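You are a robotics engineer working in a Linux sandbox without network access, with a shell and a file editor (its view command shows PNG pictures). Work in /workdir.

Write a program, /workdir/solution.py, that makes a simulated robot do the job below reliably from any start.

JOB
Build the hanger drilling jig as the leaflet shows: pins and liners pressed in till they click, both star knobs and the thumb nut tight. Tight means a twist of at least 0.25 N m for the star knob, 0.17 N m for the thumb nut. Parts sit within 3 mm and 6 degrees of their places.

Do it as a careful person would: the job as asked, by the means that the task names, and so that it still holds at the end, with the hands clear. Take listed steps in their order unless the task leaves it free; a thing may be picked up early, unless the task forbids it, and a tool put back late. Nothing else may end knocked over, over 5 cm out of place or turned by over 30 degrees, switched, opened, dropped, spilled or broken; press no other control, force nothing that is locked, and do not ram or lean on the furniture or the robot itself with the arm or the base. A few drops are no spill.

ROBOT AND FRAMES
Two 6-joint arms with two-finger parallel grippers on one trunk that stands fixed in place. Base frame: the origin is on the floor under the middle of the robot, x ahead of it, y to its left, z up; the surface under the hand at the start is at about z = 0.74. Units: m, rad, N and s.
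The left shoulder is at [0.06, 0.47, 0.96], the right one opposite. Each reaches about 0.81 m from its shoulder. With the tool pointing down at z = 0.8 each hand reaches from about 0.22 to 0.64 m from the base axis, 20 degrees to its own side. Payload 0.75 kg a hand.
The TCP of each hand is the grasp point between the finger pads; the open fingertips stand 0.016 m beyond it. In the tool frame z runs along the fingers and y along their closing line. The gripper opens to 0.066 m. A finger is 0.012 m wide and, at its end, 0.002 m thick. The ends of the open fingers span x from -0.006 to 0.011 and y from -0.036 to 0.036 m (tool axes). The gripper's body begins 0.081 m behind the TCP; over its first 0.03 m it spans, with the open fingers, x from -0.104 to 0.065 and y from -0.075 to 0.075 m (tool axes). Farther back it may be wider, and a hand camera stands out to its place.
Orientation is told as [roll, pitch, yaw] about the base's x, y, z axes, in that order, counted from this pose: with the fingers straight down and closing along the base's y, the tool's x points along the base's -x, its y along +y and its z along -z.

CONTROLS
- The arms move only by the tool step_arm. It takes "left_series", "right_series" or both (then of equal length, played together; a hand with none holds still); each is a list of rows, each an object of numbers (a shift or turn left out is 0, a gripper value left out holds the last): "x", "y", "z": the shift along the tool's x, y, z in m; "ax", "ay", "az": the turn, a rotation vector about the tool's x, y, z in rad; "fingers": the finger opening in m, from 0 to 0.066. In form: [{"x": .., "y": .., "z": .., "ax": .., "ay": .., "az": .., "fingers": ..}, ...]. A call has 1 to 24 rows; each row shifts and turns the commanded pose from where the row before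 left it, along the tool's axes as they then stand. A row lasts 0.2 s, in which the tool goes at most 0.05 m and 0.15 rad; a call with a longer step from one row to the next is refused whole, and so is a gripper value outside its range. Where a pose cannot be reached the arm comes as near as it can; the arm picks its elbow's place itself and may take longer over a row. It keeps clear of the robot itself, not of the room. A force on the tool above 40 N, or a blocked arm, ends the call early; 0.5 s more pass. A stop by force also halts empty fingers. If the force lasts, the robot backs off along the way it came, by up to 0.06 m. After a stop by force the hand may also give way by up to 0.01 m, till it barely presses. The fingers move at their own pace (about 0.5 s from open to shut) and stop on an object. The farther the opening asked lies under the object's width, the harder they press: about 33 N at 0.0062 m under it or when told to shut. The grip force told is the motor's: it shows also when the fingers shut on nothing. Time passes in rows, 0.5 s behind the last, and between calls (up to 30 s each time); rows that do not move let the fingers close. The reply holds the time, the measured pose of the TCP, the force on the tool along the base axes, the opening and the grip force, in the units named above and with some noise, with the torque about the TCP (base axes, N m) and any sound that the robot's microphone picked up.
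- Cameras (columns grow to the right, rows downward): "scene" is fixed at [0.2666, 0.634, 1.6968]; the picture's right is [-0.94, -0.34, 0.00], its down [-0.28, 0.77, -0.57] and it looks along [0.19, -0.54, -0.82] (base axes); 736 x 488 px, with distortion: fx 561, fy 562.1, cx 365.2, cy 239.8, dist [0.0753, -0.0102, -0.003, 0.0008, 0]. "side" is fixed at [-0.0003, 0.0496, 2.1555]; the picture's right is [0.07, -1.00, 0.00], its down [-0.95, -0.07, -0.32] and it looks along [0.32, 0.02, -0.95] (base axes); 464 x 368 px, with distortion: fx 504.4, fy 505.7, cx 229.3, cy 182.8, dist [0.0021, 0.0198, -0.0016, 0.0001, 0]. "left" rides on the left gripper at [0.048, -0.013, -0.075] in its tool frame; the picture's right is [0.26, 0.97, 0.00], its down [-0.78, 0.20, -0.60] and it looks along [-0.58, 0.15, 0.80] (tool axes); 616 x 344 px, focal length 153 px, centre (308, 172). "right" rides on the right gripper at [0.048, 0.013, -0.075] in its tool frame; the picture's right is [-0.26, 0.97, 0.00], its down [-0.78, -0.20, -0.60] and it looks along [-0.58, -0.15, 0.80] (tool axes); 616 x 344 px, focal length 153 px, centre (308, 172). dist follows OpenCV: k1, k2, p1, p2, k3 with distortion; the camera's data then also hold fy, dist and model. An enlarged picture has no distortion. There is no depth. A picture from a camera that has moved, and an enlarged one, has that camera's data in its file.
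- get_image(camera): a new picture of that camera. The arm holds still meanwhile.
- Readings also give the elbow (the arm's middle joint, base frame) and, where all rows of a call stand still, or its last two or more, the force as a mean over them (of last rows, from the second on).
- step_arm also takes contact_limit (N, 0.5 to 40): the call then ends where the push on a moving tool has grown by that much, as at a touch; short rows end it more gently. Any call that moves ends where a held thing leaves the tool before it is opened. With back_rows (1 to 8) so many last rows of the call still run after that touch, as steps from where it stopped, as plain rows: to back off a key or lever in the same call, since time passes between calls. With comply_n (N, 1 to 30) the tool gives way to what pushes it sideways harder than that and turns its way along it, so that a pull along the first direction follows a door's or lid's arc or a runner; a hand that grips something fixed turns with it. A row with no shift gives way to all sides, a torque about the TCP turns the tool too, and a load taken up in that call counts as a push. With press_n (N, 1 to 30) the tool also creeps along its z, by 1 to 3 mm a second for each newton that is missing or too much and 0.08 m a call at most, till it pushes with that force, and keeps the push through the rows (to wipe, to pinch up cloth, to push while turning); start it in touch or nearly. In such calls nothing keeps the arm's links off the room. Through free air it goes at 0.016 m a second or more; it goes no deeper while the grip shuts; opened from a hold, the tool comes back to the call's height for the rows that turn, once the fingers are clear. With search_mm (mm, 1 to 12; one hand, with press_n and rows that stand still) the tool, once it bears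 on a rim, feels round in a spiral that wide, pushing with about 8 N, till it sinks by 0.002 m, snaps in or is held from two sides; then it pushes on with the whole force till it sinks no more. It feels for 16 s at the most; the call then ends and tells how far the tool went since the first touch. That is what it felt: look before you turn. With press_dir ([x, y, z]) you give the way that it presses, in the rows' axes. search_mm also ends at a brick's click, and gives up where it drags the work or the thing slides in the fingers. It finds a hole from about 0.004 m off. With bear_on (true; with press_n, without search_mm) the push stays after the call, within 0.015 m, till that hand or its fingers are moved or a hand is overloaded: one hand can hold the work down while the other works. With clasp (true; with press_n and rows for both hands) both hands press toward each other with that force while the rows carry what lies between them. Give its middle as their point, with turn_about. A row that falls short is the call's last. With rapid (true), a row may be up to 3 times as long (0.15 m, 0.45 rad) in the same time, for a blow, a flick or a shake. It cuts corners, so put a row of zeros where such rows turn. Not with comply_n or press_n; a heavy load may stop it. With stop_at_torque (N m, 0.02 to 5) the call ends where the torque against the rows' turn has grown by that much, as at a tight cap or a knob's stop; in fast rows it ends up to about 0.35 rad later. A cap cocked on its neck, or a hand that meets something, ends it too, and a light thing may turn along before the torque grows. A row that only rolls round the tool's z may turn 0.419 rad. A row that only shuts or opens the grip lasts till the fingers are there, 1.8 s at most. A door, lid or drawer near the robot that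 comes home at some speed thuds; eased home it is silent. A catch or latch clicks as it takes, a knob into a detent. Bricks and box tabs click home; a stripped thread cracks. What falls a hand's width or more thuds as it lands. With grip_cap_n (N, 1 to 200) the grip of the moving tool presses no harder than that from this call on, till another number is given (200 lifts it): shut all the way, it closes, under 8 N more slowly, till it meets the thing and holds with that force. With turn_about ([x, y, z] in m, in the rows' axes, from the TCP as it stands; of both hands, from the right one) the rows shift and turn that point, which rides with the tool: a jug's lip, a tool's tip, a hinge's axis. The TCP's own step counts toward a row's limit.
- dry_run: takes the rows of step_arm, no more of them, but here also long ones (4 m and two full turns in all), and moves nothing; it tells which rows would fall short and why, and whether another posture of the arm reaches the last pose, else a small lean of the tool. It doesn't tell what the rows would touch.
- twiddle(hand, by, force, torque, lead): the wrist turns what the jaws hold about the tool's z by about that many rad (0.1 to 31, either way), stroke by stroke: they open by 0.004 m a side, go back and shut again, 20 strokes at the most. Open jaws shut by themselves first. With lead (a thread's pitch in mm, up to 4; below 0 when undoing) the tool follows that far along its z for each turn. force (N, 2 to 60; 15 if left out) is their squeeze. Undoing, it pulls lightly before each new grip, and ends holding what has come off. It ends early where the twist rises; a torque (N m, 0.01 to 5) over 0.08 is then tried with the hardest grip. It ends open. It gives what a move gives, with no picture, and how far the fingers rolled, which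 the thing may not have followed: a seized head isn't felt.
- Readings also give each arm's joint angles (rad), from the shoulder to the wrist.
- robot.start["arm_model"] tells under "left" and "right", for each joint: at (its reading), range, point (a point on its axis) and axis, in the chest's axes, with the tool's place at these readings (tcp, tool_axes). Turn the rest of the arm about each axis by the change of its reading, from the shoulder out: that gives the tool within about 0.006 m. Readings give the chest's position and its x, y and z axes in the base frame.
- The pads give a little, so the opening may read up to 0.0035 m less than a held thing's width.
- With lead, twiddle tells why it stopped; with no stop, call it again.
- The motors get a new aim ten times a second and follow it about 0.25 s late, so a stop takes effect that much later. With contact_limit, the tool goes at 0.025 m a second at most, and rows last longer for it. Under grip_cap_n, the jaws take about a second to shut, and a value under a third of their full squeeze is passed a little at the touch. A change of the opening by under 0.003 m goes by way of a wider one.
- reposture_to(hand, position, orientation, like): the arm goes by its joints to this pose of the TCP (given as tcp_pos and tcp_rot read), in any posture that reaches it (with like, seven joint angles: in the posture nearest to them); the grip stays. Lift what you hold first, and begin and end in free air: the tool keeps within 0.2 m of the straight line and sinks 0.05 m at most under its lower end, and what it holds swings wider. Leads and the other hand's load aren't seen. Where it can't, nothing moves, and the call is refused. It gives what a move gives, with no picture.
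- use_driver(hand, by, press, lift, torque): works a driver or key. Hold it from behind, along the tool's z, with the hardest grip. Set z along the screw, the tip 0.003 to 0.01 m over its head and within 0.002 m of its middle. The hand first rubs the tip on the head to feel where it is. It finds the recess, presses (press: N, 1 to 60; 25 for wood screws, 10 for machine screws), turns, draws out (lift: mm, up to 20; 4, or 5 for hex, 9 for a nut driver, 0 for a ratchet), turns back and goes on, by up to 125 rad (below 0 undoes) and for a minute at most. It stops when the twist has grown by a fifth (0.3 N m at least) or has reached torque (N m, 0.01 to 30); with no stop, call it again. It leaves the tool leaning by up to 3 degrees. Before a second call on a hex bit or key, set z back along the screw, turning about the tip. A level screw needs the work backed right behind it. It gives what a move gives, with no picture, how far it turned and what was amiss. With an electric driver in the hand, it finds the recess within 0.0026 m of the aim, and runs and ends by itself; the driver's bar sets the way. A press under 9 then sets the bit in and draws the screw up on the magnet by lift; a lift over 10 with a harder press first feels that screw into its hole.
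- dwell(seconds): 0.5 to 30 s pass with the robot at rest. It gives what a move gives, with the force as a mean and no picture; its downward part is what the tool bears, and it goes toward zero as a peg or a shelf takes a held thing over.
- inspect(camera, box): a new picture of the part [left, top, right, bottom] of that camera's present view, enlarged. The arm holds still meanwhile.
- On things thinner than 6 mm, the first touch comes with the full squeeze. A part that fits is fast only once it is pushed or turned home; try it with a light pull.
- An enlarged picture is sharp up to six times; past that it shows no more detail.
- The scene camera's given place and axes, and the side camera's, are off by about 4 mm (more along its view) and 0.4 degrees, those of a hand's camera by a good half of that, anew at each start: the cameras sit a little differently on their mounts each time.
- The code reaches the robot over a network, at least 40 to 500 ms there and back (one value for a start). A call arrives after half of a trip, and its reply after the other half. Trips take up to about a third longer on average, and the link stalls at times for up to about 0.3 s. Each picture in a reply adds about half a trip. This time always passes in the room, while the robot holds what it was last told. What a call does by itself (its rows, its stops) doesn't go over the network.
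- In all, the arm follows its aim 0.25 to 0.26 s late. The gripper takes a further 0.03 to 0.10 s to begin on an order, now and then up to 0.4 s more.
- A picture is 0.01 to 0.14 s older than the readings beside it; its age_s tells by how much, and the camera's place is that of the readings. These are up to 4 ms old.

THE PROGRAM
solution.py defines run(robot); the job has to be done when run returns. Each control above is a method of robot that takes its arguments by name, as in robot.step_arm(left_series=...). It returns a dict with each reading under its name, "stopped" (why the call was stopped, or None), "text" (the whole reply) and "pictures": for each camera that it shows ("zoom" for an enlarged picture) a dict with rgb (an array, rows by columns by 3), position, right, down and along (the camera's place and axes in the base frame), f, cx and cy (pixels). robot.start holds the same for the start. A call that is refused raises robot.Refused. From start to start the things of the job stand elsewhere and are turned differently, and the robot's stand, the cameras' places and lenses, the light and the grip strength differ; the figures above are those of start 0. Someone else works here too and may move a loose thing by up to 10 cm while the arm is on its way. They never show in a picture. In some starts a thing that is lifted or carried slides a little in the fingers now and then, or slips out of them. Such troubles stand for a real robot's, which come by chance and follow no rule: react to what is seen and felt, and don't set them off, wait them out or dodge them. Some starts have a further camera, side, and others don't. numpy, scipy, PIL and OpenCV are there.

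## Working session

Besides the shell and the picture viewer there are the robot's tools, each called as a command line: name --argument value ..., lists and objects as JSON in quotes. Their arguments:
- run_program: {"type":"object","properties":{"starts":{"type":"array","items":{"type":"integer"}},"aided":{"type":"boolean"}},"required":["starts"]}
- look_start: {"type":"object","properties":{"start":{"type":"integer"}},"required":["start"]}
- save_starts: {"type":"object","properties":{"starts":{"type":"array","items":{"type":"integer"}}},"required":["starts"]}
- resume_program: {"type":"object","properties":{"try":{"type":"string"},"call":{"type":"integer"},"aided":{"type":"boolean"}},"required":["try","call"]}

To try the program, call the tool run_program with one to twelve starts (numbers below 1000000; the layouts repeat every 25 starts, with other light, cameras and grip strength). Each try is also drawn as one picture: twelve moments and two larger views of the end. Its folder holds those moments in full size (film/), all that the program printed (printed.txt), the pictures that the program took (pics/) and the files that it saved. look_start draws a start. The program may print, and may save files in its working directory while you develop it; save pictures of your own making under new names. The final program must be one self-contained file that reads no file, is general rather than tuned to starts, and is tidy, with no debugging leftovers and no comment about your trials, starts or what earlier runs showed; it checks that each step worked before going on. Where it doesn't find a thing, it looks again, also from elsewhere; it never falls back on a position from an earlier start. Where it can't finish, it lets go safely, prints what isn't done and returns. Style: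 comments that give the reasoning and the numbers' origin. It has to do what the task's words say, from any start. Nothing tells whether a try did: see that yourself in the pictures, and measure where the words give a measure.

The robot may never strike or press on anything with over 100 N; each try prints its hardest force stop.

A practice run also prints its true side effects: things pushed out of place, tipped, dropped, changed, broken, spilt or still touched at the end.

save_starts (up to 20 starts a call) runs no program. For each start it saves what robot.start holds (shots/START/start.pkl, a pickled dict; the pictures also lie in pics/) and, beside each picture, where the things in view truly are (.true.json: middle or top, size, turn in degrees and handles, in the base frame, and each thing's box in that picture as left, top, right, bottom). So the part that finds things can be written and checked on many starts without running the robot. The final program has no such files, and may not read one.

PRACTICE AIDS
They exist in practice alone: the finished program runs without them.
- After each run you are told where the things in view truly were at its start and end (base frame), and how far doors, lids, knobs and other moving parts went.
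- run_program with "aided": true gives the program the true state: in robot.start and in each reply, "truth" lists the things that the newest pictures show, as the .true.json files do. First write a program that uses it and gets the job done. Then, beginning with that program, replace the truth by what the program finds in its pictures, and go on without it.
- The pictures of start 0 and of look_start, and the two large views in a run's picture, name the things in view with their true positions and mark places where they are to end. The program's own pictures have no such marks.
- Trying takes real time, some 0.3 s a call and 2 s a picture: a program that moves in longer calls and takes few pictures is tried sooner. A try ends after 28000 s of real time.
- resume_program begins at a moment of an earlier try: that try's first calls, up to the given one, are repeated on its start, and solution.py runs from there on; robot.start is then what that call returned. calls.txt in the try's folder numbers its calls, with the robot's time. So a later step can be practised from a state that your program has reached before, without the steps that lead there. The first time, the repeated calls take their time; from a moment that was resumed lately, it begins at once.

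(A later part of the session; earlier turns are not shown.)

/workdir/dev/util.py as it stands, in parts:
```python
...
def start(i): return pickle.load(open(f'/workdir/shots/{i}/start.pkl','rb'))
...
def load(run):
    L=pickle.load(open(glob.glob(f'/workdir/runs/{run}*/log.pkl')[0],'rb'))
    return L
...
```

resume_program --try "027_start2" --call 172 --aided true

```text
start 2: the program ran to its end; ended at 805 s after 332 calls; force stops 0; side effects: none; picture: runs/031_start2/film.png
truly, at the start (base frame, m): backing strip middle [0.324, 0.209, 0.746], turned 70.0 degrees; guide plate middle [0.532, 0.259, 0.758], turned -15.0 degrees; riser block middle [0.297, 0.369, 0.764], turned -29.0 degrees; thick washer middle [0.324, -0.042, 0.744], turned 168.0 degrees; drill bushing middle [0.336, 0.109, 0.758], turned 138.0 degrees; riser block middle [0.32, 0.285, 0.764], turned -82.0 degrees; thick washer middle [0.317, -0.207, 0.744], turned -135.0 degrees; drill bushing middle [0.331, -0.272, 0.758], turned 37.0 degrees; keeper bar middle [0.398, -0.076, 0.751], turned -11.0 degrees; stop pin middle [0.382, 0.136, 0.76], turned 83.0 degrees; star knob middle [0.514, -0.273, 0.754], turned -38.0 degrees; brass liner middle [0.4, -0.178, 0.75], turned -135.0 degrees; stop pin middle [0.483, -0.071, 0.76], turned 0.0 degrees; star knob middle [0.317, 0.017, 0.754], turned 98.0 degrees; brass liner middle [0.371, 0.005, 0.75], turned -107.0 degrees; thumb nut middle [0.324, -0.131, 0.749], turned 83.0 degrees
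truly, at the end (base frame, m): backing strip middle [0.519, 0.07, 0.752], turned -90.0 degrees; guide plate middle [0.52, 0.07, 0.822], turned -90.0 degrees; riser block middle [0.52, 0.155, 0.779], turned -90.0 degrees; thick washer middle [0.52, 0.155, 0.82], turned 0.0 degrees; drill bushing middle [0.565, 0.07, 0.824], turned 74.0 degrees; riser block middle [0.519, -0.015, 0.779], turned 90.0 degrees; thick washer middle [0.52, -0.014, 0.82], turned -91.0 degrees; drill bushing middle [0.475, 0.07, 0.824], turned 111.0 degrees; keeper bar middle [0.521, 0.07, 0.824], turned 91.0 degrees; stop pin middle [0.59, 0.115, 0.766], turned 158.0 degrees; star knob middle [0.519, -0.015, 0.838], turned -111.0 degrees; brass liner middle [0.475, 0.07, 0.814], turned -86.0 degrees; stop pin middle [0.59, 0.025, 0.766], turned 13.0 degrees; star knob middle [0.52, 0.156, 0.838], turned 168.0 degrees; brass liner middle [0.565, 0.07, 0.814], turned -84.0 degrees; thumb nut middle [0.52, 0.07, 0.843], turned 58.0 degrees
-1.7 -0. ] F [-10.7   3.9   2.3] M [ 0.1 -0.7  1. ] w 24.1 turned 144 rise 1.9
 736.8     back [ 0.4  1.  -2.9 -0.1  0.   0.1] F [-9.9 15.   0.9] M [-1.5  0.2 -1.5] w 23.8 18.8
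 738.9     fore [ 2.9 -5.   6.  -0.9 -1.6 -0. ] F [-10.8   4.6   2.9] M [1.  0.7 0.9] w 23.1 turned 143 rise 1.5
 741.8     back [ 0.2  0.6 -3.3 -0.3 -0.1  0.3] F [-10.8  16.2  -0.2] M [-1.7 -0.3 -2. ] w 23.1 33.4
 748.7     fore [-0.8 -1.8 -3.8  0.1 -0.3 -0. ] F [-18.3  10.1  -0.3] M [0.7 0.5 1.2] w 22.9 turned 145 rise 1.1
 751.5     back [ 1.5  1.5 -3.6 -0.4  0.1  0.5] F [-10.5  15.8   0.2] M [-2.7 -0.4 -1.8] w 22.9 32.9
 758.8     fore [ 0.5 -4.1 -0.3 -0.3 -0.6 -0. ] F [-15.4   7.6  -0.1] M [-0.2 -0.6  1.3] w 22.9 turned 143 rise 0.7
 761.6     back [ 1.1  0.9 -3.4  0.1  0.3  0.4] F [-12.9  18.1   1.4] M [-2.9 -0.6 -1.5] w 22.9 32.7
 768.8     fore [-0.2 -3.2 -2.  -0.1 -0.3 -0. ] F [-17.2   8.7   1.5] M [ 0.4 -0.4  1.2] w 22.9 turned 143 rise 0.3
 771.7     back [ 1.4  1.2 -3.9 -0.1  0.4  0.4] F [-12.9  16.8   0.5] M [-2.3  0.1 -1.3] w 22.9 33.4
 778.9     fore [ 0.4 -3.9 -0.7 -0.  -0.6 -0. ] F [-15.3   7.6   0.3] M [-0.8 -1.1  1.2] w 22.9 turned 143 rise -0.1
 781.8     back [ 1.6  1.5 -4.1 -0.2  0.2  0.5] F [-11.3  16.4   0.2] M [-2.9 -0.4 -1.8] w 23.0 33.1
 788.6     fore [ 0.1 -3.9 -1.5 -0.1 -0.2 -0. ] F [-16.2   7.6  -0.8] M [-1.1 -0.3  4.5] w 23.0 turned 143 rise -0.5
 791.9     back [-0.1  0.4 -3.2  0.4  0.4  0.4] F [-12.9  16.4   1.9] M [-0.8  0.1 -1.4] w 23.1 32.3
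 793.0    >> stopped in row 3 (left hand): the torque grew by the amount asked; the commanded pose is now the measured one []
 793.0     fore [-0.7  0.3 -3.2  0.2  0.7  0. ] F [-9.7 13.7 -1.8] M [-1.  -0.1 -2.7] w 23.1 turned 1 rise -0.5
 793.0    truth [0.52, 0.07, 0.843] 59.0 0
 800.3    >> stopped in row 19 (left hand): the torque grew by the amount asked; the commanded pose is now the measured one []
 800.3     fore [-0.7  0.3 -3.1 -0.1  0.7  0. ] F [-5.2  6.1 -1.8] M [-0.8 -1.5 -1.4] w 23.1 turned 39 rise -0.6
 800.3    truth [0.52, 0.07, 0.843] 58.0 0
 802.3    >> stopped in row 3 (left hand): the torque grew by the amount asked; the commanded pose is now the measured one []
 802.3     fore [-0.9  0.5 -3.1 -0.5  0.8  0. ] F [-5.7  7.4 -1.9] M [-1.4 -1.3 -0.8] w 23.1 turned 0 rise -0.6
 802.3    truth [0.52, 0.07, 0.843] 58.0 0
 805.3   holder [ 0.3  0.2  0.9 -0.1 -0.1  0.2] 0.81 307
 805.3   CHECK [ 1.  -0.2 -0.4  0.  -0.2  0. ] 0.79 205
 805.3    truth [0.52, 0.07, 0.843] 58.0 0
 805.3 real seconds 772
```

```bash
cd /workdir && cat runs/031_start2/printed.txt | cut -c1-150 | grep -v "place cost\|placed\|holder" | sed -n '9,175p' | sed 's/the commanded.*//'
```

```text
 240.2 move star knob left cost 2.0 True [526.8 143.9 823. ]
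 245.6 pick star knob left lean 0 q [ 1.1  0.7  1.2 -0.   1.1  0.8] seen [-2.9 -0.5 -0.1 -0.   0.  -0.5] 0.71
 251.3   gripped 37.8 32.9 off [ 0.   1.5 -0.4  0.2 -0.1  0.1]
 254.7   held [ 1.1  0.9 -1.   0.3 -0.5 -0.2] 0.66 178 or [ 1.5  0.8 -1.4  0.3  0.1 -0.4] 0.66 opening 37.8
 254.7   room [-144.  144.]
 258.0     set [ 0.3  0.5 10.8  0.   0.1  0.1] F [ 9.2 -4.7 11.4] M [ 1.1  4.3 -1.2] w 37.7
 262.6     turned [  -0.4   -0.3   10.2   -0.    -0.2 -143.6] F [12.7 -9.6  0.3] M [ 1.5 -0.7  1.4] w 37.7
 263.8     pulled [  -0.7   -0.2   10.6   -0.1   -0.1 -143.7] F [ -5.3   3.1 -15.5] M [ 0.  -3.4 -0.1] w 37.7
 267.0     back [-0.8  1.  -0.2  0.2  0.5  0.1] F [ 14.7 -11.1   0.8] M [ 1.5  1.5 -1.3] w 38.7 12.3
 269.6     fore [-0.5 -1.  -0.9 -0.1 -0.1 -0. ] F [ 14.  -12.1   0.1] M [2.5 0.7 0.9] w 38.6 turned 215 rise 8.6
 272.8     back [-1.  -1.  -0.5 -0.2 -0.1 -0.2] F [ 15.8 -11.7   0.8] M [ 3.1  3.5 -1. ] w 40.0 19.5
 275.4     fore [ 0.9  0.6 -1.4  0.2  0.1 -0. ] F [ 16.5 -12.4  -1. ] M [2.6 2.6 1.3] w 40.0 turned 215 rise 7.7
 279.0     back [ 0.6 -1.  -0.3 -0.3 -0.   0.2] F [12.1 -9.6  0. ] M [-0.1 -1.6 -1.1] w 38.2 9.6
 282.0     fore [-0.5  1.3 -1.1  0.2  0.4 -0. ] F [ 14.3 -10.9  -0.2] M [3.2 0.7 1.1] w 38.2 turned 215 rise 6.8
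 285.4     back [-0.5 -0.5 -0.1 -0.2 -0.2 -0.1] F [ 3.4 -3.3 -0.4] M [ 1.2 -1.5 -1.1] w 39.8 19.4
 288.1     fore [ 0.2  1.1 -1.1 -0.2 -0.2 -0. ] F [ 15.7 -12.7   0.1] M [4.2 0.7 1.1] w 39.8 turned 216 rise 5.9
 291.3     back [-0.4 -0.2  0.4 -0.3  0.3 -0.2] F [ 14.1 -11.5   0. ] M [ 2.1 -0.4 -1.1] w 40.0 19.3
 293.9     fore [ 0.2  0.4 -0.5 -0.1  0.  -0. ] F [12.6 -9.2 -0.2] M [ 2.3 -1.2  1.1] w 40.0 turned 215 rise 5.0
 297.1     back [-1.   0.5 -0.1 -0.1  0.2  0.2] F [ 15.3 -10.3  -0.1] M [ 2.5  2.6 -1.5] w 39.3 16.1
 299.8     fore [ 1.1 -0.6 -1.2  0.  -0.1 -0. ] F [ 15.8 -12.1   0.3] M [1.8 0.5 1.3] w 38.4 turned 215 rise 4.1
 303.2     back [-0.4  2.3 -0.5  0.   0.4  0.2] F [10.4 -6.7 -0.2] M [ 0.7  0.2 -1.5] w 38.1 11.8
 305.8     fore [-1.  -1.6 -1.  -0.2  0.3 -0. ] F [ 14.7 -13.6  -0.2] M [3.7 1.  1. ] w 38.1 turned 216 rise 3.2
 309.2     back [-0.2  2.  -0.6 -0.2  0.3  0.3] F [14.4 -9.9  0.3] M [ 1.   2.5 -1.4] w 38.7 14.9
 311.8     fore [-1.2 -1.3 -0.9 -0.2  0.3 -0. ] F [ 13.8 -12.6   0.5] M [2.8 0.  1.1] w 38.6 turned 215 rise 2.3
 314.6     back [-0.9  0.2  0.9 -0.4  0.1 -0.2] F [ 0.7 -1.9 -0.3] M [ 1.5  0.  -1.7] w 39.5 32.7
 325.0     fore [-2.3  1.   0.4  0.1  0.3 -0. ] F [12.1 -9.9 -1.3] M [1.6 0.1 1.5] w 37.4 turned 143 rise 1.7
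 328.1     back [-1.3 -0.4  0.6 -0.3  0.2 -0. ] F [-1.7 -0.9  0.4] M [-0.6 -1.1 -1. ] w 38.5 33.1
 336.9     fore [ 0.1  1.6 -0.4 -0.2 -0.3 -0. ] F [ 14.5 -10.9   0.8] M [5.  2.3 1.6] w 38.4 turned 144 rise 1.1
 340.3     back [-2.   0.4  0.7 -0.3  0.2  0. ] F [-13.9  10.3   0.2] M [-2.9 -1.8 -1.2] w 39.6 33.4
 344.1    >> stopped in row 8 (left hand): the torque grew by the amount asked; 
 344.1     fore [-1.2  1.2  0.7 -0.4  0.2 -0. ] F [ 7.3 -4.5  1.2] M [-0.2  2.8 -4.3] w 39.6 turned 37 rise 0.9
 344.1    truth [0.52, 0.156, 0.838] 171.0 0
 346.2    >> stopped in row 3 (left hand): the torque grew by the amount asked; 
 346.2     fore [-1.   0.9  0.9  0.1  0.4 -0. ] F [ 9.4 -5.6  3.1] M [ 0.4  1.6 -4.3] w 39.5 turned 2 rise 0.9
 346.2    truth [0.52, 0.156, 0.838] 168.0 0
 349.0   CHECK [0.  0.1 1.1 0.6 0.5 6. ] 0.71 202
 349.0    truth [0.52, 0.156, 0.838] 168.0 0
 349.0 move star knob right cost 7.0 True [526.6 -26.1 823. ]
 354.2 pick star knob right lean 35 q [ 0.7  0.6  1.6 -0.9  0.9  1.8] seen [-0.9 -0.6  0.7  0.   0.   0.1] 0.59
 360.3   gripped 37.8 32.3 off [ 1.3  1.4  0.9  0.4 -0.3  0.1]
 366.5   held [ 0.2 -0.4 -0.3 -0.3 -0.7  0.7] 0.26 186 or [ 1.6 -2.2 -1.   1.   1.   0.7] 0.64 opening 37.8
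 366.5   room [-90.   0.]
 371.5     set [ 2.  -0.  10.   0.5 -0.1 -0.2] F [10.1  5.9  7.8] M [-2.   1.1  0.2] w 37.8
 374.7     turned [ -0.1  -0.8   9.6   0.    0.8 -90.4] F [-10.6 -15.2   4.6] M [-0.5  1.2  1.7] w 37.8
 375.9     pulled [ -0.6  -0.7   9.6  -0.2   1.  -90.4] F [  0.2  -0.7 -10. ] M [ 1.9 -2.6 -0.1] w 37.8
 378.1     back [ 0.1 -0.2 -3.  -0.5 -0.2  0.6] F [-12.9 -10.5  -0.2] M [ 0.9 -2.9  0.1] w 39.8 18.7
 379.9     fore [-0.1  0.2 -2.9  0.5  0.5 -0. ] F [ -8.6 -12.5  -0.6] M [2.7 0.6 0.7] w 39.8 turned 71 rise 9.2
 381.9     back [-0.5 -1.3 -2.9 -0.2 -0.3  0.6] F [-8.3 -6.4  0.7] M [-1.3 -2.   0.1] w 40.0 19.7
 383.3     fore [-0.8  1.1 -3.3  0.3  0.6 -0. ] F [ -9.7 -14.2   1.4] M [2.4 1.2 0.7] w 40.0 turned 72 rise 8.9
 385.6     back [-1.   0.1 -3.2 -0.4 -0.   0.6] F [-14.7  -9.9   0.5] M [ 0.1 -3.  -1.1] w 38.2 12.3
 387.4     fore [-0.7  1.9 -3.1  0.7  0.1 -0. ] F [ -6.4 -11.   -0.7] M [1.6 0.5 1.4] w 38.4 turned 71 rise 8.6
 389.7     back [-0.2  0.1 -4.2 -0.4 -0.1  0.2] F [-13.1 -10.1  -0.2] M [-0.1 -3.4 -1.6] w 39.8 19.2
 391.1     fore [-0.   1.1 -3.4  0.8  0.1 -0. ] F [ -6.1 -10.2  -1.8] M [1.6 0.4 1.3] w 39.8 turned 72 rise 8.3
 393.3     back [ 0.3 -0.1 -3.1 -0.4 -0.3  0.2] F [-6.4 -4.6  0.7] M [-1.5 -1.6 -1.6] w 39.9 19.8
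 395.1     fore [-0.1  0.4 -3.3  0.4  0.7 -0. ] F [ -8.2 -14.    0.2] M [2.3 0.6 0.6] w 39.8 turned 72 rise 8.0
 397.3     back [ 1.1 -0.3 -2.9 -0.2 -0.1 -0. ] F [-10.4  -7.   -0.3] M [-0.5 -1.6 -0.5] w 38.7 12.8
 398.6     fore [ 1.2 -0.6 -2.7  0.5  0.4 -0. ] F [ -8.1 -13.   -0.7] M [1.6 0.7 0.9] w 38.4 turned 72 rise 7.7
 400.9     back [ 0.6 -1.7 -3.9 -0.3  0.1 -0. ] F [-9.1 -7.2  0.8] M [-1.6 -1.1 -0.4] w 38.9 15.6
 402.7     fore [-1.  -0.3 -3.9  0.1  0.8 -0. ] F [-11.  -15.8   1.6] M [2.1 0.8 0.8] w 38.4 turned 72 rise 7.4
 404.9     back [ 0.2  0.4 -3.1 -0.6 -0.2  0.7] F [-13.2 -10.3   0.2] M [-0.8 -4.5 -1.3] w 40.0 19.3
 406.3     fore [ 0.6  0.5 -3.4  0.6  0.3 -0. ] F [ -7.3 -11.7  -0.1] M [2.6 0.5 1.1] w 40.2 turned 71 rise 7.1
 408.9     back [ 0.1 -0.6 -3.4 -0.3  0.3  0.4] F [-14.7 -12.6   1.5] M [ 1.5 -1.9 -2.2] w 40.0 19.4
 410.3     fore [ 0.2  0.8 -3.7  0.2  0.5 -0. ] F [-10.9 -14.6   2. ] M [2.2 1.2 0.5] w 40.0 turned 72 rise 6.8
 412.5     back [-0.5  0.6 -5.1 -0.4 -0.2  0.1] F [-12.4  -9.1   0.6] M [ 0.1 -3.1 -1.8] w 39.4 14.8
 414.1     fore [-1.2  2.  -5.   0.2  0.4 -0. ] F [ -9.1 -14.5  -0.4] M [2.2 0.3 1.8] w 38.4 turned 71 rise 6.5
 416.3     back [ 0.  -0.1 -3.8 -0.5 -0.2  0.3] F [-12.8 -10.5  -0.6] M [-0.5 -4.6 -1.4] w 40.0 18.4
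 418.1     fore [-0.3  0.8 -4.2  0.7  0.4 -0. ] F [ -8.4 -13.5   0.4] M [3.1 1.1 1.3] w 40.0 turned 71 rise 6.2
 420.3     back [ 1.2  1.3 -4.4 -0.3 -0.1  0.1] F [-14.5 -10.6   2. ] M [-0.5 -2.8 -1.3] w 39.1 15.9
 421.7     fore [ 2.7 -0.8 -4.   0.4  0.3 -0. ] F [ -8.5 -12.4   0.1] M [1.1 0.4 0.4] w 38.2 turned 72 rise 5.9
 423.9     back [ 0.9 -0.8 -5.2 -0.3 -0.2  0.1] F [-11.8  -9.4   0.8] M [-1.3 -2.1 -1.8] w 38.9 16.0
 425.9     fore [-0.4 -0.2 -5.5 -0.   0.5 -0. ] F [-12.9 -19.2   1.3] M [ 3.  -0.5  1.8] w 38.4 turned 72 rise 5.6
 428.1     back [ 0.6  0.4 -5.3 -0.4  0.1  0.1] F [-14.1 -12.1   1. ] M [ 0.2 -2.8 -1.5] w 39.9 18.8
 429.5     fore [ 0.9  0.2 -5.8  0.6  0.4 -0. ] F [ -8.7 -13.5   0.2] M [2.2 1.2 0.6] w 39.9 turned 71 rise 5.3
 431.9     back [ 0.1  0.4 -5.4 -0.3 -0.1  0.5] F [-10.9  -8.1   0.3] M [ 0.1 -4.  -1.5] w 40.0 19.3
 433.3     fore [ 0.5  0.9 -5.4  0.7  0.3 -0. ] F [ -7.2 -12.4  -1.3] M [2.1 0.8 0.7] w 40.0 turned 71 rise 5.0
 435.5     back [-0.9  1.2 -5.  -0.5  0.2  0.2] F [-13.8 -10.6  -0.1] M [ 0.5 -2.9 -2.2] w 38.2 12.4
 437.1     fore [ 0.3  2.1 -4.6  0.2 -0.  -0. ] F [ -8.3 -14.7  -1.3] M [ 2.8 -0.3  1.9] w 38.2 turned 72 rise 4.7
 439.4     back [-0.   0.2 -4.9 -0.5 -0.1  0.7] F [-11.9 -10.1  -0.3] M [-0.2 -3.7  0. ] w 39.9 19.1
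 441.2     fore [ 0.3  1.2 -5.   0.3  0.5 -0. ] F [ -7.6 -12.4  -0.5] M [1.9 1.  0.5] w 39.9 turned 71 rise 4.4
 443.4     back [ 0.4  0.1 -4.8 -0.4 -0.1  0. ] F [-10.4  -7.3   1.6] M [-0.6 -3.2 -1.7] w 39.9 19.3
 444.9     fore [ 1.3  0.1 -5.4  0.5  0.4 -0. ] F [ -9.3 -13.3   0.4] M [1.4 1.7 0.7] w 39.6 turned 71 rise 4.1
 447.1     back [ 1.7  0.4 -3.9 -0.2  0.  -0.1] F [-12.4  -9.5  -0.3] M [-0.1 -2.5 -1. ] w 38.5 11.3
 448.4     fore [ 1.4 -0.4 -4.2  0.2  0.4 -0. ] F [ -9.7 -14.6   2.3] M [1.9 0.7 0.8] w 38.4 turned 72 rise 3.8
 450.6     back [ 1.   0.7 -5.3 -0.3 -0.1  0.4] F [-9.4 -6.6  0.6] M [-1.5 -3.7 -1.6] w 39.5 18.4
 452.0     fore [ 1.5  0.2 -5.6  0.4  0.6 -0. ] F [-10.9 -15.8   0.7] M [3.1 0.2 1. ] w 39.3 turned 72 rise 3.5
 454.2     back [ 0.4  0.5 -4.8 -0.3 -0.1  0.2] F [-10.8  -7.9  -0.3] M [-1.3 -3.  -1.5] w 40.0 19.1
 455.8     fore [ 1.   0.6 -4.8  0.4  0.3 -0. ] F [ -7.3 -13.6   0.2] M [2.6 0.7 1.5] w 40.0 turned 71 rise 3.2
 457.9     back [-0.3  0.4 -5.2 -0.5 -0.1  0.2] F [-13.   -9.5   0. ] M [-0.3 -3.2 -1.5] w 40.0 19.3
 459.4     fore [ 0.7  1.1 -5.6  0.5  0.5 -0. ] F [ -7.4 -11.8  -0.6] M [2.1 1.1 1. ] w 40.0 turned 71 rise 2.9
 461.6     back [-0.6  2.4 -4.8 -0.4  0.3  0.3] F [-10.6  -7.   -0.1] M [-0.5 -2.1 -1.6] w 38.4 12.1
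 463.2     fore [ 1.3  1.9 -3.5  0.4 -0.1 -0. ] F [-3.9 -8.8 -0.3] M [2.6 0.  2.2] w 38.2 turned 72 rise 2.6
 465.4     back [ 0.1  0.6 -5.2 -0.4 -0.1  0.3] F [-13.2 -10.8   0.9] M [ 0.  -3.9 -2. ] w 40.0 18.9
 466.9     fore [ 0.7  0.9 -5.1  0.5  0.4 -0. ] F [ -7.9 -13.   -1.2] M [3.3 0.5 1.5] w 40.0 turned 72 rise 2.3
 469.1     back [ 1.1  0.2 -4.7 -0.2 -0.   0.2] F [-11.1  -8.9   0.9] M [-0.1 -2.5 -1.5] w 38.9 15.1
 470.5     fore [ 1.1 -0.6 -5.   0.5  0.4 -0. ] F [ -7.5 -13.7  -0.1] M [2.  0.8 0.9] w 38.2 turned 72 rise 2.0
 473.2     back [ 0.5 -1.4 -5.5 -0.5 -0.3  0.3] F [-9.9 -8.2  1.6] M [-0.7 -2.6 -1.7] w 38.7 32.7
 478.4     fore [-1.   0.  -5.8  0.   0.4 -0. ] F [-11.7 -16.7   1.5] M [ 5.5 -0.5  1.5] w 38.7 turned 72 rise 1.7
 481.1     back [ 0.1  0.3 -4.5 -0.4 -0.5  0.7] F [-12.5  -8.3   0.8] M [-1.7 -5.4 -1.4] w 39.9 32.9
 484.8     fore [ 0.2  0.8 -5.   0.   0.3 -0. ] F [ -9.8 -14.8  -0.2] M [ 3.7 -1.2  2.2] w 39.9 turned 71 rise 1.4
 486.8     back [-0.9  0.4 -4.9 -0.4 -0.3  0.4] F [-12.8 -10.   -0.1] M [ 0.  -4.8 -1.4] w 38.5 33.2
 490.2     fore [ 0.2  1.7 -4.9  0.2  0.2 -0. ] F [ -8.7 -13.4   0.6] M [ 3.1 -0.8  2.1] w 38.4 turned 71 rise 1.1
 492.4     back [-0.1  0.2 -5.2 -0.7 -0.7  0.7] F [-11.8  -9.4   0.3] M [-3.  -7.2 -1.2] w 39.5 32.7
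 497.6     fore [ 0.1  1.3 -5.6  0.   0.5 -0. ] F [ -7.7 -14.   -1. ] M [ 1.5 -1.5  1.6] w 39.3 turned 71 rise 0.8
 500.4     back [ 0.5  0.  -4.8 -0.5 -0.4  0.5] F [-12.   -8.1  -0.1] M [-0.6 -4.7 -1.1] w 39.5 32.9
 504.4     fore [ 0.1  0.2 -5.1  0.2  0.2 -0. ] F [ -8.6 -15.    0.4] M [3.1 0.8 2. ] w 39.4 turned 72 rise 0.5
 507.1     back [ 1.  -0.7 -4.5 -0.6 -0.3  0.2] F [-11.5  -8.8  -0.3] M [-0.2 -6.  -1.4] w 38.0 32.5
 510.3     fore [-0.7 -0.4 -5.1  0.1  0.6 -0. ] F [ -9.  -15.5   0.4] M [3.7 2.2 1.6] w 37.8 turned 72 rise 0.2
 512.5     back [ 0.6  0.3 -5.3 -0.5 -0.5  0.5] F [-13.   -9.7   0.9] M [-2.6 -6.4 -1. ] w 39.8 32.4
 515.9    >> stopped in row 11 (right hand): the torque grew by the amount asked; 
 515.9     fore [ 0.6  0.4 -5.7 -0.1  0.6 -0. ] F [3.4 7.7 2.9] M [-1.9  0.6 -5.6] w 39.8 turned 56 rise -0.0
 515.9    truth [0.519, -0.015, 0.838] -114.0 0
 519.1     back [-0.3 -0.6 -1.9 -0.3 -0.4  0.4] F [-16.5 -11.5   0.7] M [ 0.8 -6.9 -2.3] w 39.5 32.9
 521.1    >> stopped in row 5 (right hand): the torque grew by the amount asked; 
 521.1     fore [-0.6 -0.3 -1.6 -0.5 -0.3 -0. ] F [-10.8  -7.4  -2.7] M [ 2.5 -2.7 -2.7] w 39.5 turned 8 rise -0.1
 521.1    truth [0.519, -0.015, 0.838] -111.0 0
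 524.1   CHECK [ 0.1 -0.7  1.8 -1.4  0.4 15. ] 0.62 205
 524.1    truth [0.519, -0.015, 0.838] -111.0 0
 524.1 move liner left cost 5.5 True [571.7  58.8 802.6]
 530.5 pick liner left lean 20 q [ 1.   0.7  1.4  0.   0.6 -0.2] seen [-1.3 -0.4 -0.6 -0.1 -0.1 -0. ] 0.73
 534.7   gripped 24.4 32.8 off [ 0.4  0.1 -1.4  0.2  0.1  0. ]
 538.3   held [-0.6  0.6  0.6 -0.  -1.2  0. ] 0.87 167 or [-0.8  0.6  0.8 -0.  -1.3  0. ] 0.88 opening 24.4
 542.7     peck [0. 0.] from [ 0.9  0.3 16. ] [-0.8  0.7  1.9  0.1  0.3 -0. ] F [-6.2  5.6  3.3] M [ 0.8  1.5 -0.2] w 24.4
 543.5    >> None ['heard: snap']
 543.5     down [-0.5  0.6  1.   0.1  0.1  0. ] F [-0.2  0.9  7.3] M [ 0.9  1.4 -1.4] w 24.4
 545.7   CHECK [ 0.4 -0.2  1.1 -0.7 -1.  -0. ] 0.87 204
 545.7    truth [0.565, 0.07, 0.814] -84.0 0
 545.7 move liner right cost 8.6 True [481.7  59.  802.6]
 551.0 pick liner right lean 35 q [ 0.9  0.4  2.  -1.2  0.6  1.8] seen [-1.5  0.3 -0.4  0.  -0.1 -0. ] 0.82
 556.1   gripped 24.4 32.9 off [-0.   0.8 -0.9  0.2  0.1 -0.2]
 561.1   held [ 0.3 -1.6  0.6  0.  -0.  -0. ] 0.85 180 or [ 0.3 -1.6  0.7  0.1 -0.  -0.1] 0.86 opening 24.4
 565.2     peck [0. 0.] from [ 0.8 -0.4 16.2] [ 1.4 -0.6  4.1 -0.1  0.  -0.1] F [1.8 2.7 4.9] M [-1.3  0.7 -1.3] w 24.4
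 566.2     down [ 1.4 -0.   1.1  0.1  0.  -0.2] F [-1.9 -1.9  5.7] M [-1.   1.2 -0.2] w 24.4
 568.2   CHECK [-0.1  0.2  1.8  0.3 -0.2  0. ] 0.84 192
 568.2    truth [0.475, 0.07, 0.815] -86.0 0
 569.5   CHECK [-0.1  0.2  1.8  0.2 -0.2  0. ] 0.84 196
 569.5    truth [0.475, 0.07, 0.815] -86.0 0
 574.3    >> None ['heard: snap']
 576.2   CHECK [ 0.1  0.2  0.7  0.3 -0.2  0. ] 0.84 195
 576.2    truth [0.475, 0.07, 0.814] -86.0 0
 576.2 move bushing left cost 3.4 True [571.7  58.8 803. ]
 581.7 pick bushing left lean 20 q [ 1.1  0.5  1.7 -0.5  0.9  1.6] seen [-1.6 -0.5  0.2 -0.1 -0.   0. ] 0.62
 586.8   gripped 22.9 33.3 off [ 0.3  0.4 -0.8 -0.1 -0.1  0.2]
 591.8   held [ 0.4  0.6 -0.8 -0.1 -0.6  0.1] 0.79 262 or [ 0.4  0.6 -0.9 -0.1 -0.7  0.1] 0.79 opening 22.9
 597.6     peck [0. 0.] from [ 0.3 -0.8 22.4] [ 2.8 -2.8 20.6 -0.8 -1.  -0.1] F [ 8.8 -6.4 12.7] M [ 1.3  3.2 -0.3] w 22.9
 597.6    truth [0.568, 0.067, 0.843] 79.0 1
 600.6     peck [-0.2  0.5] from [-0.8 -0.1 22.1] [ 2.4 -2.5 20.5 -0.9 -0.7  0. ] F [ 5.  -3.9 10.6] M [0.6 2.7 0.8] w 22.7
 600.6    truth [0.566, 0.068, 0.843] 78.0 4
 603.5     peck [0.2 0.8] from [ 0.1  1.4 21.1] [-0.4  1.4  6.7  0.2  0.2  0. ] F [11.6 -9.4 -0.2] M [ 0.9 -0.1  0. ] w 22.6
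 604.9     down [ 0.2  0.8  1.4  0.1 -0.2  0.1] F [ 0.8 -0.4  8.6] M [ 2.3  2.6 -0.3] w 22.5
 607.0   CHECK [ 0.   0.2  2.3 -0.2 -0.2  0. ] 0.72 340
 607.0    truth [0.565, 0.07, 0.824] 74.0 0
 607.0 move bushing right cost 7.4 True [481.7  59.  803. ]
 612.4 pick bushing right lean 35 q [ 1.   0.3  2.3 -1.1  0.7  2.2] seen [-2.   1.   0.7  0.  -0.  -0. ] 0.70
 616.7   gripped 22.9 33.1 off [ 0.1  0.8  0.1  0.4  0.  -0.4]
 621.2   held [ 1.  -1.6  0.1  0.1  0.1 -0.1] 0.77 291 or [ 1.  -1.6  0.1  0.1  0.1 -0.1] 0.77 opening 22.9
 626.3     peck [0. 0.] from [-0.3  0.2 22. ] [ 0.8 -1.2  9.3 -0.  -0.1 -0.1] F [5.1 5.  3. ] M [-1.  -0.2  1.1] w 22.9
 627.5     down [ 0.9 -0.8  0.8  0.1 -0.  -0.2] F [-1.  -2.5  5. ] M [-1.5  0.9 -0.4] w 22.9
 629.5   CHECK [-0.3  0.1  1.3  0.1 -0.1  0. ] 0.76 335
 629.5    truth [0.475, 0.07, 0.824] 111.0 0
 629.5 move keeper bar left cost 8.9 True [526.7  58.9 812. ]
 635.8 pick keeper bar left lean 25 q [ 1.   1.   0.8  0.3  1.  -1. ] seen [-0.6  0.1 -0.6  0.  -0.2  0.4] 0.79
 640.7   gripped 19.4 33.1 off [-0.6  1.2 -2.3  0.3  0.2 -0.4]
 645.9   held [ 0.   0.5  0.8  0.1  0.1 -0.1] 0.78 136 or [-0.1  0.5  1.1  0.  -0.  -0.1] 0.78 opening 19.5
 649.1     peck [0. 0.] from [ 0.8 -0.2 30.3] [ 3.1 -1.4 26.9 -0.5 -0.8  0. ] F [ 2.9 -2.6 10.9] M [2.2 2.8 0.1] w 19.5
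 649.1    truth [0.524, 0.068, 0.85] 90.0 1
 651.8     peck [-0.5  0. ] from [-1.   0.  29.1] [-0.6 -0.4 16.9  0.1  0.1  0. ] F [ 1.5 -1.7  4.5] M [1.2 1.6 0.3] w 19.5
 653.3     down [-0.5 -0.2  0.1  0.1 -0.   0.1] F [-0.5 -1.7  7.6] M [1.4 2.1 0.1] w 19.5
```

View /workdir/runs/031_start2/film.png

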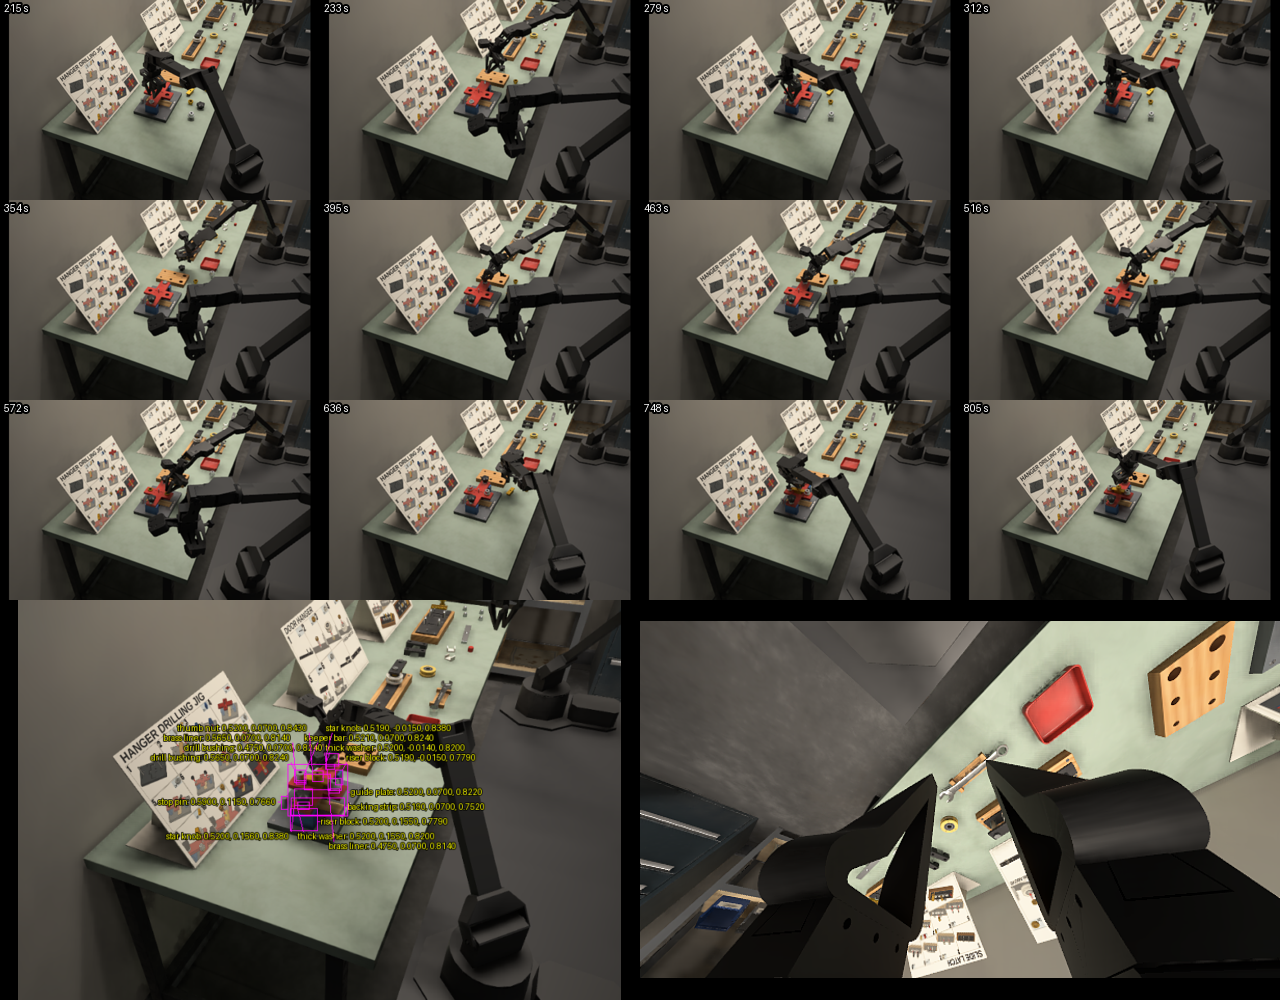

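```bash
cd /workdir && cat runs/031_start2/printed.txt | cut -c1-150 | grep -v "place cost\|placed\|holder" | sed -n '176,222p' | sed 's/the commanded.*//'; python3 -c "
import pickle
s=pickle.load(open('shots/2/start.pkl','rb')); print(s.keys()); print(s['text'][:1500])"
```

```text
 657.3     jiggled [-1.7 -0.4  0.3 -1.2  1.1  0.8] F [-2.5  5.   3. ] M [-0.6  0.6 -1.2] w 19.5
 659.4   CHECK [-0.1 -0.3  0.3  0.2  1.   0.9] 0.79 161
 659.4    truth [0.52, 0.07, 0.824] 91.0 0
 659.4 move thumb nut left cost 3.3 True [526.7  58.9 832.9]
 662.1 pick thumb nut left lean 30 q [ 1.2  0.9  1.  -0.   0.6 -0. ] seen [-1.4 -1.2 -1.4 -0.  -0.   0. ] 0.63
 669.3   gripped 23.3 32.7 off [ 0.4 -1.3  1.3 -0.1 -0.1  0.1]
 672.6   held [-0.9  0.7 -0.6 -0.  -0.4  0.1] 0.83 146 or [-0.9  0.8 -0.8 -0.1 -0.5  0.1] 0.84 opening 23.1
 672.6   room [-90.  54.]
 677.8     set [ 0.3  0.4  5.1 -0.1 -0.1  0. ] F [-1.2  2.5  5.8] M [1.2 1.8 1.4] w 23.1
 681.2     turned [  0.5  -2.2   4.7   0.7  -0.5 -90.3] F [-8.6  3.7  0.9] M [-1.2 -0.2  1.5] w 23.0
 682.4     pulled [  0.4  -2.2   5.    0.9  -0.3 -90.3] F [ 4.  -2.4 -5.9] M [-2.9 -1.6 -0.2] w 23.0
 685.3     back [-0.5  0.4 -2.2 -0.2  0.2  0.4] F [-4.8  7.4 -0.1] M [-0.9  0.7 -1.5] w 23.3 15.6
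 687.4     fore [ 5.1 -4.9  9.7 -1.4 -1.7 -0. ] F [-8.8  2.9  3.4] M [ 0.3 -1.4  0.8] w 23.3 turned 142 rise 5.5
 690.3     back [ 0.2  0.5 -3.  -0.1  0.1  0.3] F [-11.3  14.8   0.3] M [-2.1  0.5 -1.7] w 23.3 16.0
 692.3     fore [ 3.4 -4.6  6.  -1.  -1.5 -0. ] F [-9.4  3.6  1. ] M [ 0.3 -1.3  1. ] w 23.3 turned 144 rise 5.1
 695.2     back [ 0.8  0.9 -2.4 -0.   0.2  0.6] F [-11.   16.5  -0.5] M [-1.7  0.5 -1.7] w 23.3 15.5
 697.4     fore [ 1.4 -4.3  3.1 -0.9 -1.  -0. ] F [-14.7   6.3   0.5] M [ 0.1 -1.2  1.4] w 23.1 turned 144 rise 4.7
 700.2     back [-0.6  0.4 -1.8 -0.1  0.3  0.1] F [-6.8  9.1 -0.3] M [-0.7  1.  -0.8] w 23.3 16.3
 702.9     fore [ 3.  -3.9  5.1 -0.7 -1.1 -0. ] F [-13.7   7.2   1.1] M [-0.9 -2.6  1.7] w 23.3 turned 144 rise 4.3
 705.8     back [ 0.7  0.6 -1.9 -0.1  0.4  0.5] F [-5.4  7.8  0.2] M [-0.9  1.6 -1.4] w 23.3 16.1
 708.0     fore [ 3.6 -5.1  7.1 -1.1 -1.3 -0. ] F [-12.2   4.9   1.5] M [-1.  -2.5  1.6] w 23.1 turned 143 rise 3.9
 710.9     back [-0.9  0.1 -2.9 -0.2  0.1  0. ] F [-9.3 13.5  0.1] M [-1.5  0.4 -1.4] w 23.7 19.0
 713.5     fore [ 1.7 -2.   0.2 -0.4 -0.7 -0. ] F [-15.3   7.4  -0.1] M [-1.2 -1.6  1.8] w 23.3 turned 144 rise 3.5
 716.4     back [ 0.3  0.6 -2.8  0.3  0.3  0.5] F [-12.4  16.2  -0.7] M [-1.7  0.  -1.7] w 24.1 19.2
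 718.4     fore [ 4.7 -3.   7.2 -1.  -1.7 -0. ] F [-9.1  3.2  2.2] M [ 0.  -1.6  1.1] w 23.3 turned 143 rise 3.1
 721.5     back [ 1.2  0.9 -2.9  0.3  0.2  0.3] F [-11.5  16.    0.4] M [-0.2 -0.5 -1.8] w 23.5 15.8
 723.6     fore [ 4.8 -6.   8.7 -1.1 -1.9 -0. ] F [-10.5   4.2   3.3] M [-0.1 -1.6  0.8] w 23.3 turned 144 rise 2.7
 726.5     back [ 0.3  0.8 -2.9 -0.2  0.   0.6] F [-5.5  9.3  0. ] M [-1.   1.  -1.6] w 23.3 15.8
 728.5     fore [ 2.9 -5.   6.  -0.8 -1.6 -0. ] F [-9.6  4.   1.2] M [ 0.4 -1.1  0.9] w 23.1 turned 143 rise 2.3
 731.4     back [ 0.7  0.7 -3.5 -0.1  0.1  0.5] F [-12.6  15.6  -0.5] M [-1.2 -1.8 -0.5] w 24.2 19.3
 733.9     fore [ 4.3 -4.9  6.7 -1.  -1.7 -0. ] F [-10.7   3.9   2.3] M [ 0.1 -0.7  1. ] w 24.1 turned 144 rise 1.9
 736.8     back [ 0.4  1.  -2.9 -0.1  0.   0.1] F [-9.9 15.   0.9] M [-1.5  0.2 -1.5] w 23.8 18.8
 738.9     fore [ 2.9 -5.   6.  -0.9 -1.6 -0. ] F [-10.8   4.6   2.9] M [1.  0.7 0.9] w 23.1 turned 143 rise 1.5
 741.8     back [ 0.2  0.6 -3.3 -0.3 -0.1  0.3] F [-10.8  16.2  -0.2] M [-1.7 -0.3 -2. ] w 23.1 33.4
 748.7     fore [-0.8 -1.8 -3.8  0.1 -0.3 -0. ] F [-18.3  10.1  -0.3] M [0.7 0.5 1.2] w 22.9 turned 145 rise 1.1
 751.5     back [ 1.5  1.5 -3.6 -0.4  0.1  0.5] F [-10.5  15.8   0.2] M [-2.7 -0.4 -1.8] w 22.9 32.9
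 758.8     fore [ 0.5 -4.1 -0.3 -0.3 -0.6 -0. ] F [-15.4   7.6  -0.1] M [-0.2 -0.6  1.3] w 22.9 turned 143 rise 0.7
 761.6     back [ 1.1  0.9 -3.4  0.1  0.3  0.4] F [-12.9  18.1   1.4] M [-2.9 -0.6 -1.5] w 22.9 32.7
 768.8     fore [-0.2 -3.2 -2.  -0.1 -0.3 -0. ] F [-17.2   8.7   1.5] M [ 0.4 -0.4  1.2] w 22.9 turned 143 rise 0.3
 771.7     back [ 1.4  1.2 -3.9 -0.1  0.4  0.4] F [-12.9  16.8   0.5] M [-2.3  0.1 -1.3] w 22.9 33.4
 778.9     fore [ 0.4 -3.9 -0.7 -0.  -0.6 -0. ] F [-15.3   7.6   0.3] M [-0.8 -1.1  1.2] w 22.9 turned 143 rise -0.1
 781.8     back [ 1.6  1.5 -4.1 -0.2  0.2  0.5] F [-11.3  16.4   0.2] M [-2.9 -0.4 -1.8] w 23.0 33.1
 788.6     fore [ 0.1 -3.9 -1.5 -0.1 -0.2 -0. ] F [-16.2   7.6  -0.8] M [-1.1 -0.3  4.5] w 23.0 turned 143 rise -0.5
 791.9     back [-0.1  0.4 -3.2  0.4  0.4  0.4] F [-12.9  16.4   1.9] M [-0.8  0.1 -1.4] w 23.1 32.3
 793.0    >> stopped in row 3 (left hand): the torque grew by the amount asked; 
 793.0     fore [-0.7  0.3 -3.2  0.2  0.7  0. ] F [-9.7 13.7 -1.8] M [-1.  -0.1 -2.7] w 23.1 turned 1 rise -0.5
 793.0    truth [0.52, 0.07, 0.843] 59.0 0
dict_keys(['stopped', 'text', 'time_s', 'left_tcp_pos', 'left_tcp_rot', 'left_contact_force', 'left_ft_torque', 'left_width', 'left_grip_force', 'left_joint angles', 'left_elbow', 'right_tcp_pos', 'right_tcp_rot', 'right_contact_force', 'right_ft_torque', 'right_width', 'right_grip_force', 'right_joint angles', 'right_elbow', 'chest position', 'chest axes', 'pictures', 'arm_model'])
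time_s: 0.0
left_tcp_pos: [0.3278, 0.1322, 1.0096]
left_tcp_rot: [0.017, 0.014, -0.002]
left_contact_force: [0.4, -0.4, 0.3]
left_ft_torque: [0.0, 0.03, 0.02]
left_width: 0.066
left_grip_force: 0.1
left_joint angles: [0.901, 0.267, 0.0, 1.386, 0.002, 1.511, 0.897]
left_elbow: [0.1452, 0.3631, 1.2341]
right_tcp_pos: [0.261, -0.125, 1.074]
right_tcp_rot: [-0.017, 0.011, 0.003]
right_contact_force: [-0.4, -0.5, 0.1]
right_ft_torque: [0.0, -0.03, -0.03]
right_width: 0.066
right_grip_force: 0.1
right_joint angles: [1.044, 0.154, 0.0, 1.332, 0.0, 1.679, 1.038]
right_elbow: [0.1131, -0.38, 1.2468]
chest position: [0.0001, -0.0001, 0.9601]
chest axes: [[1.0, 0.0, 0.0], [0.0, 1.0, 0.0], [0.0, 0.0, 1.0]]
```

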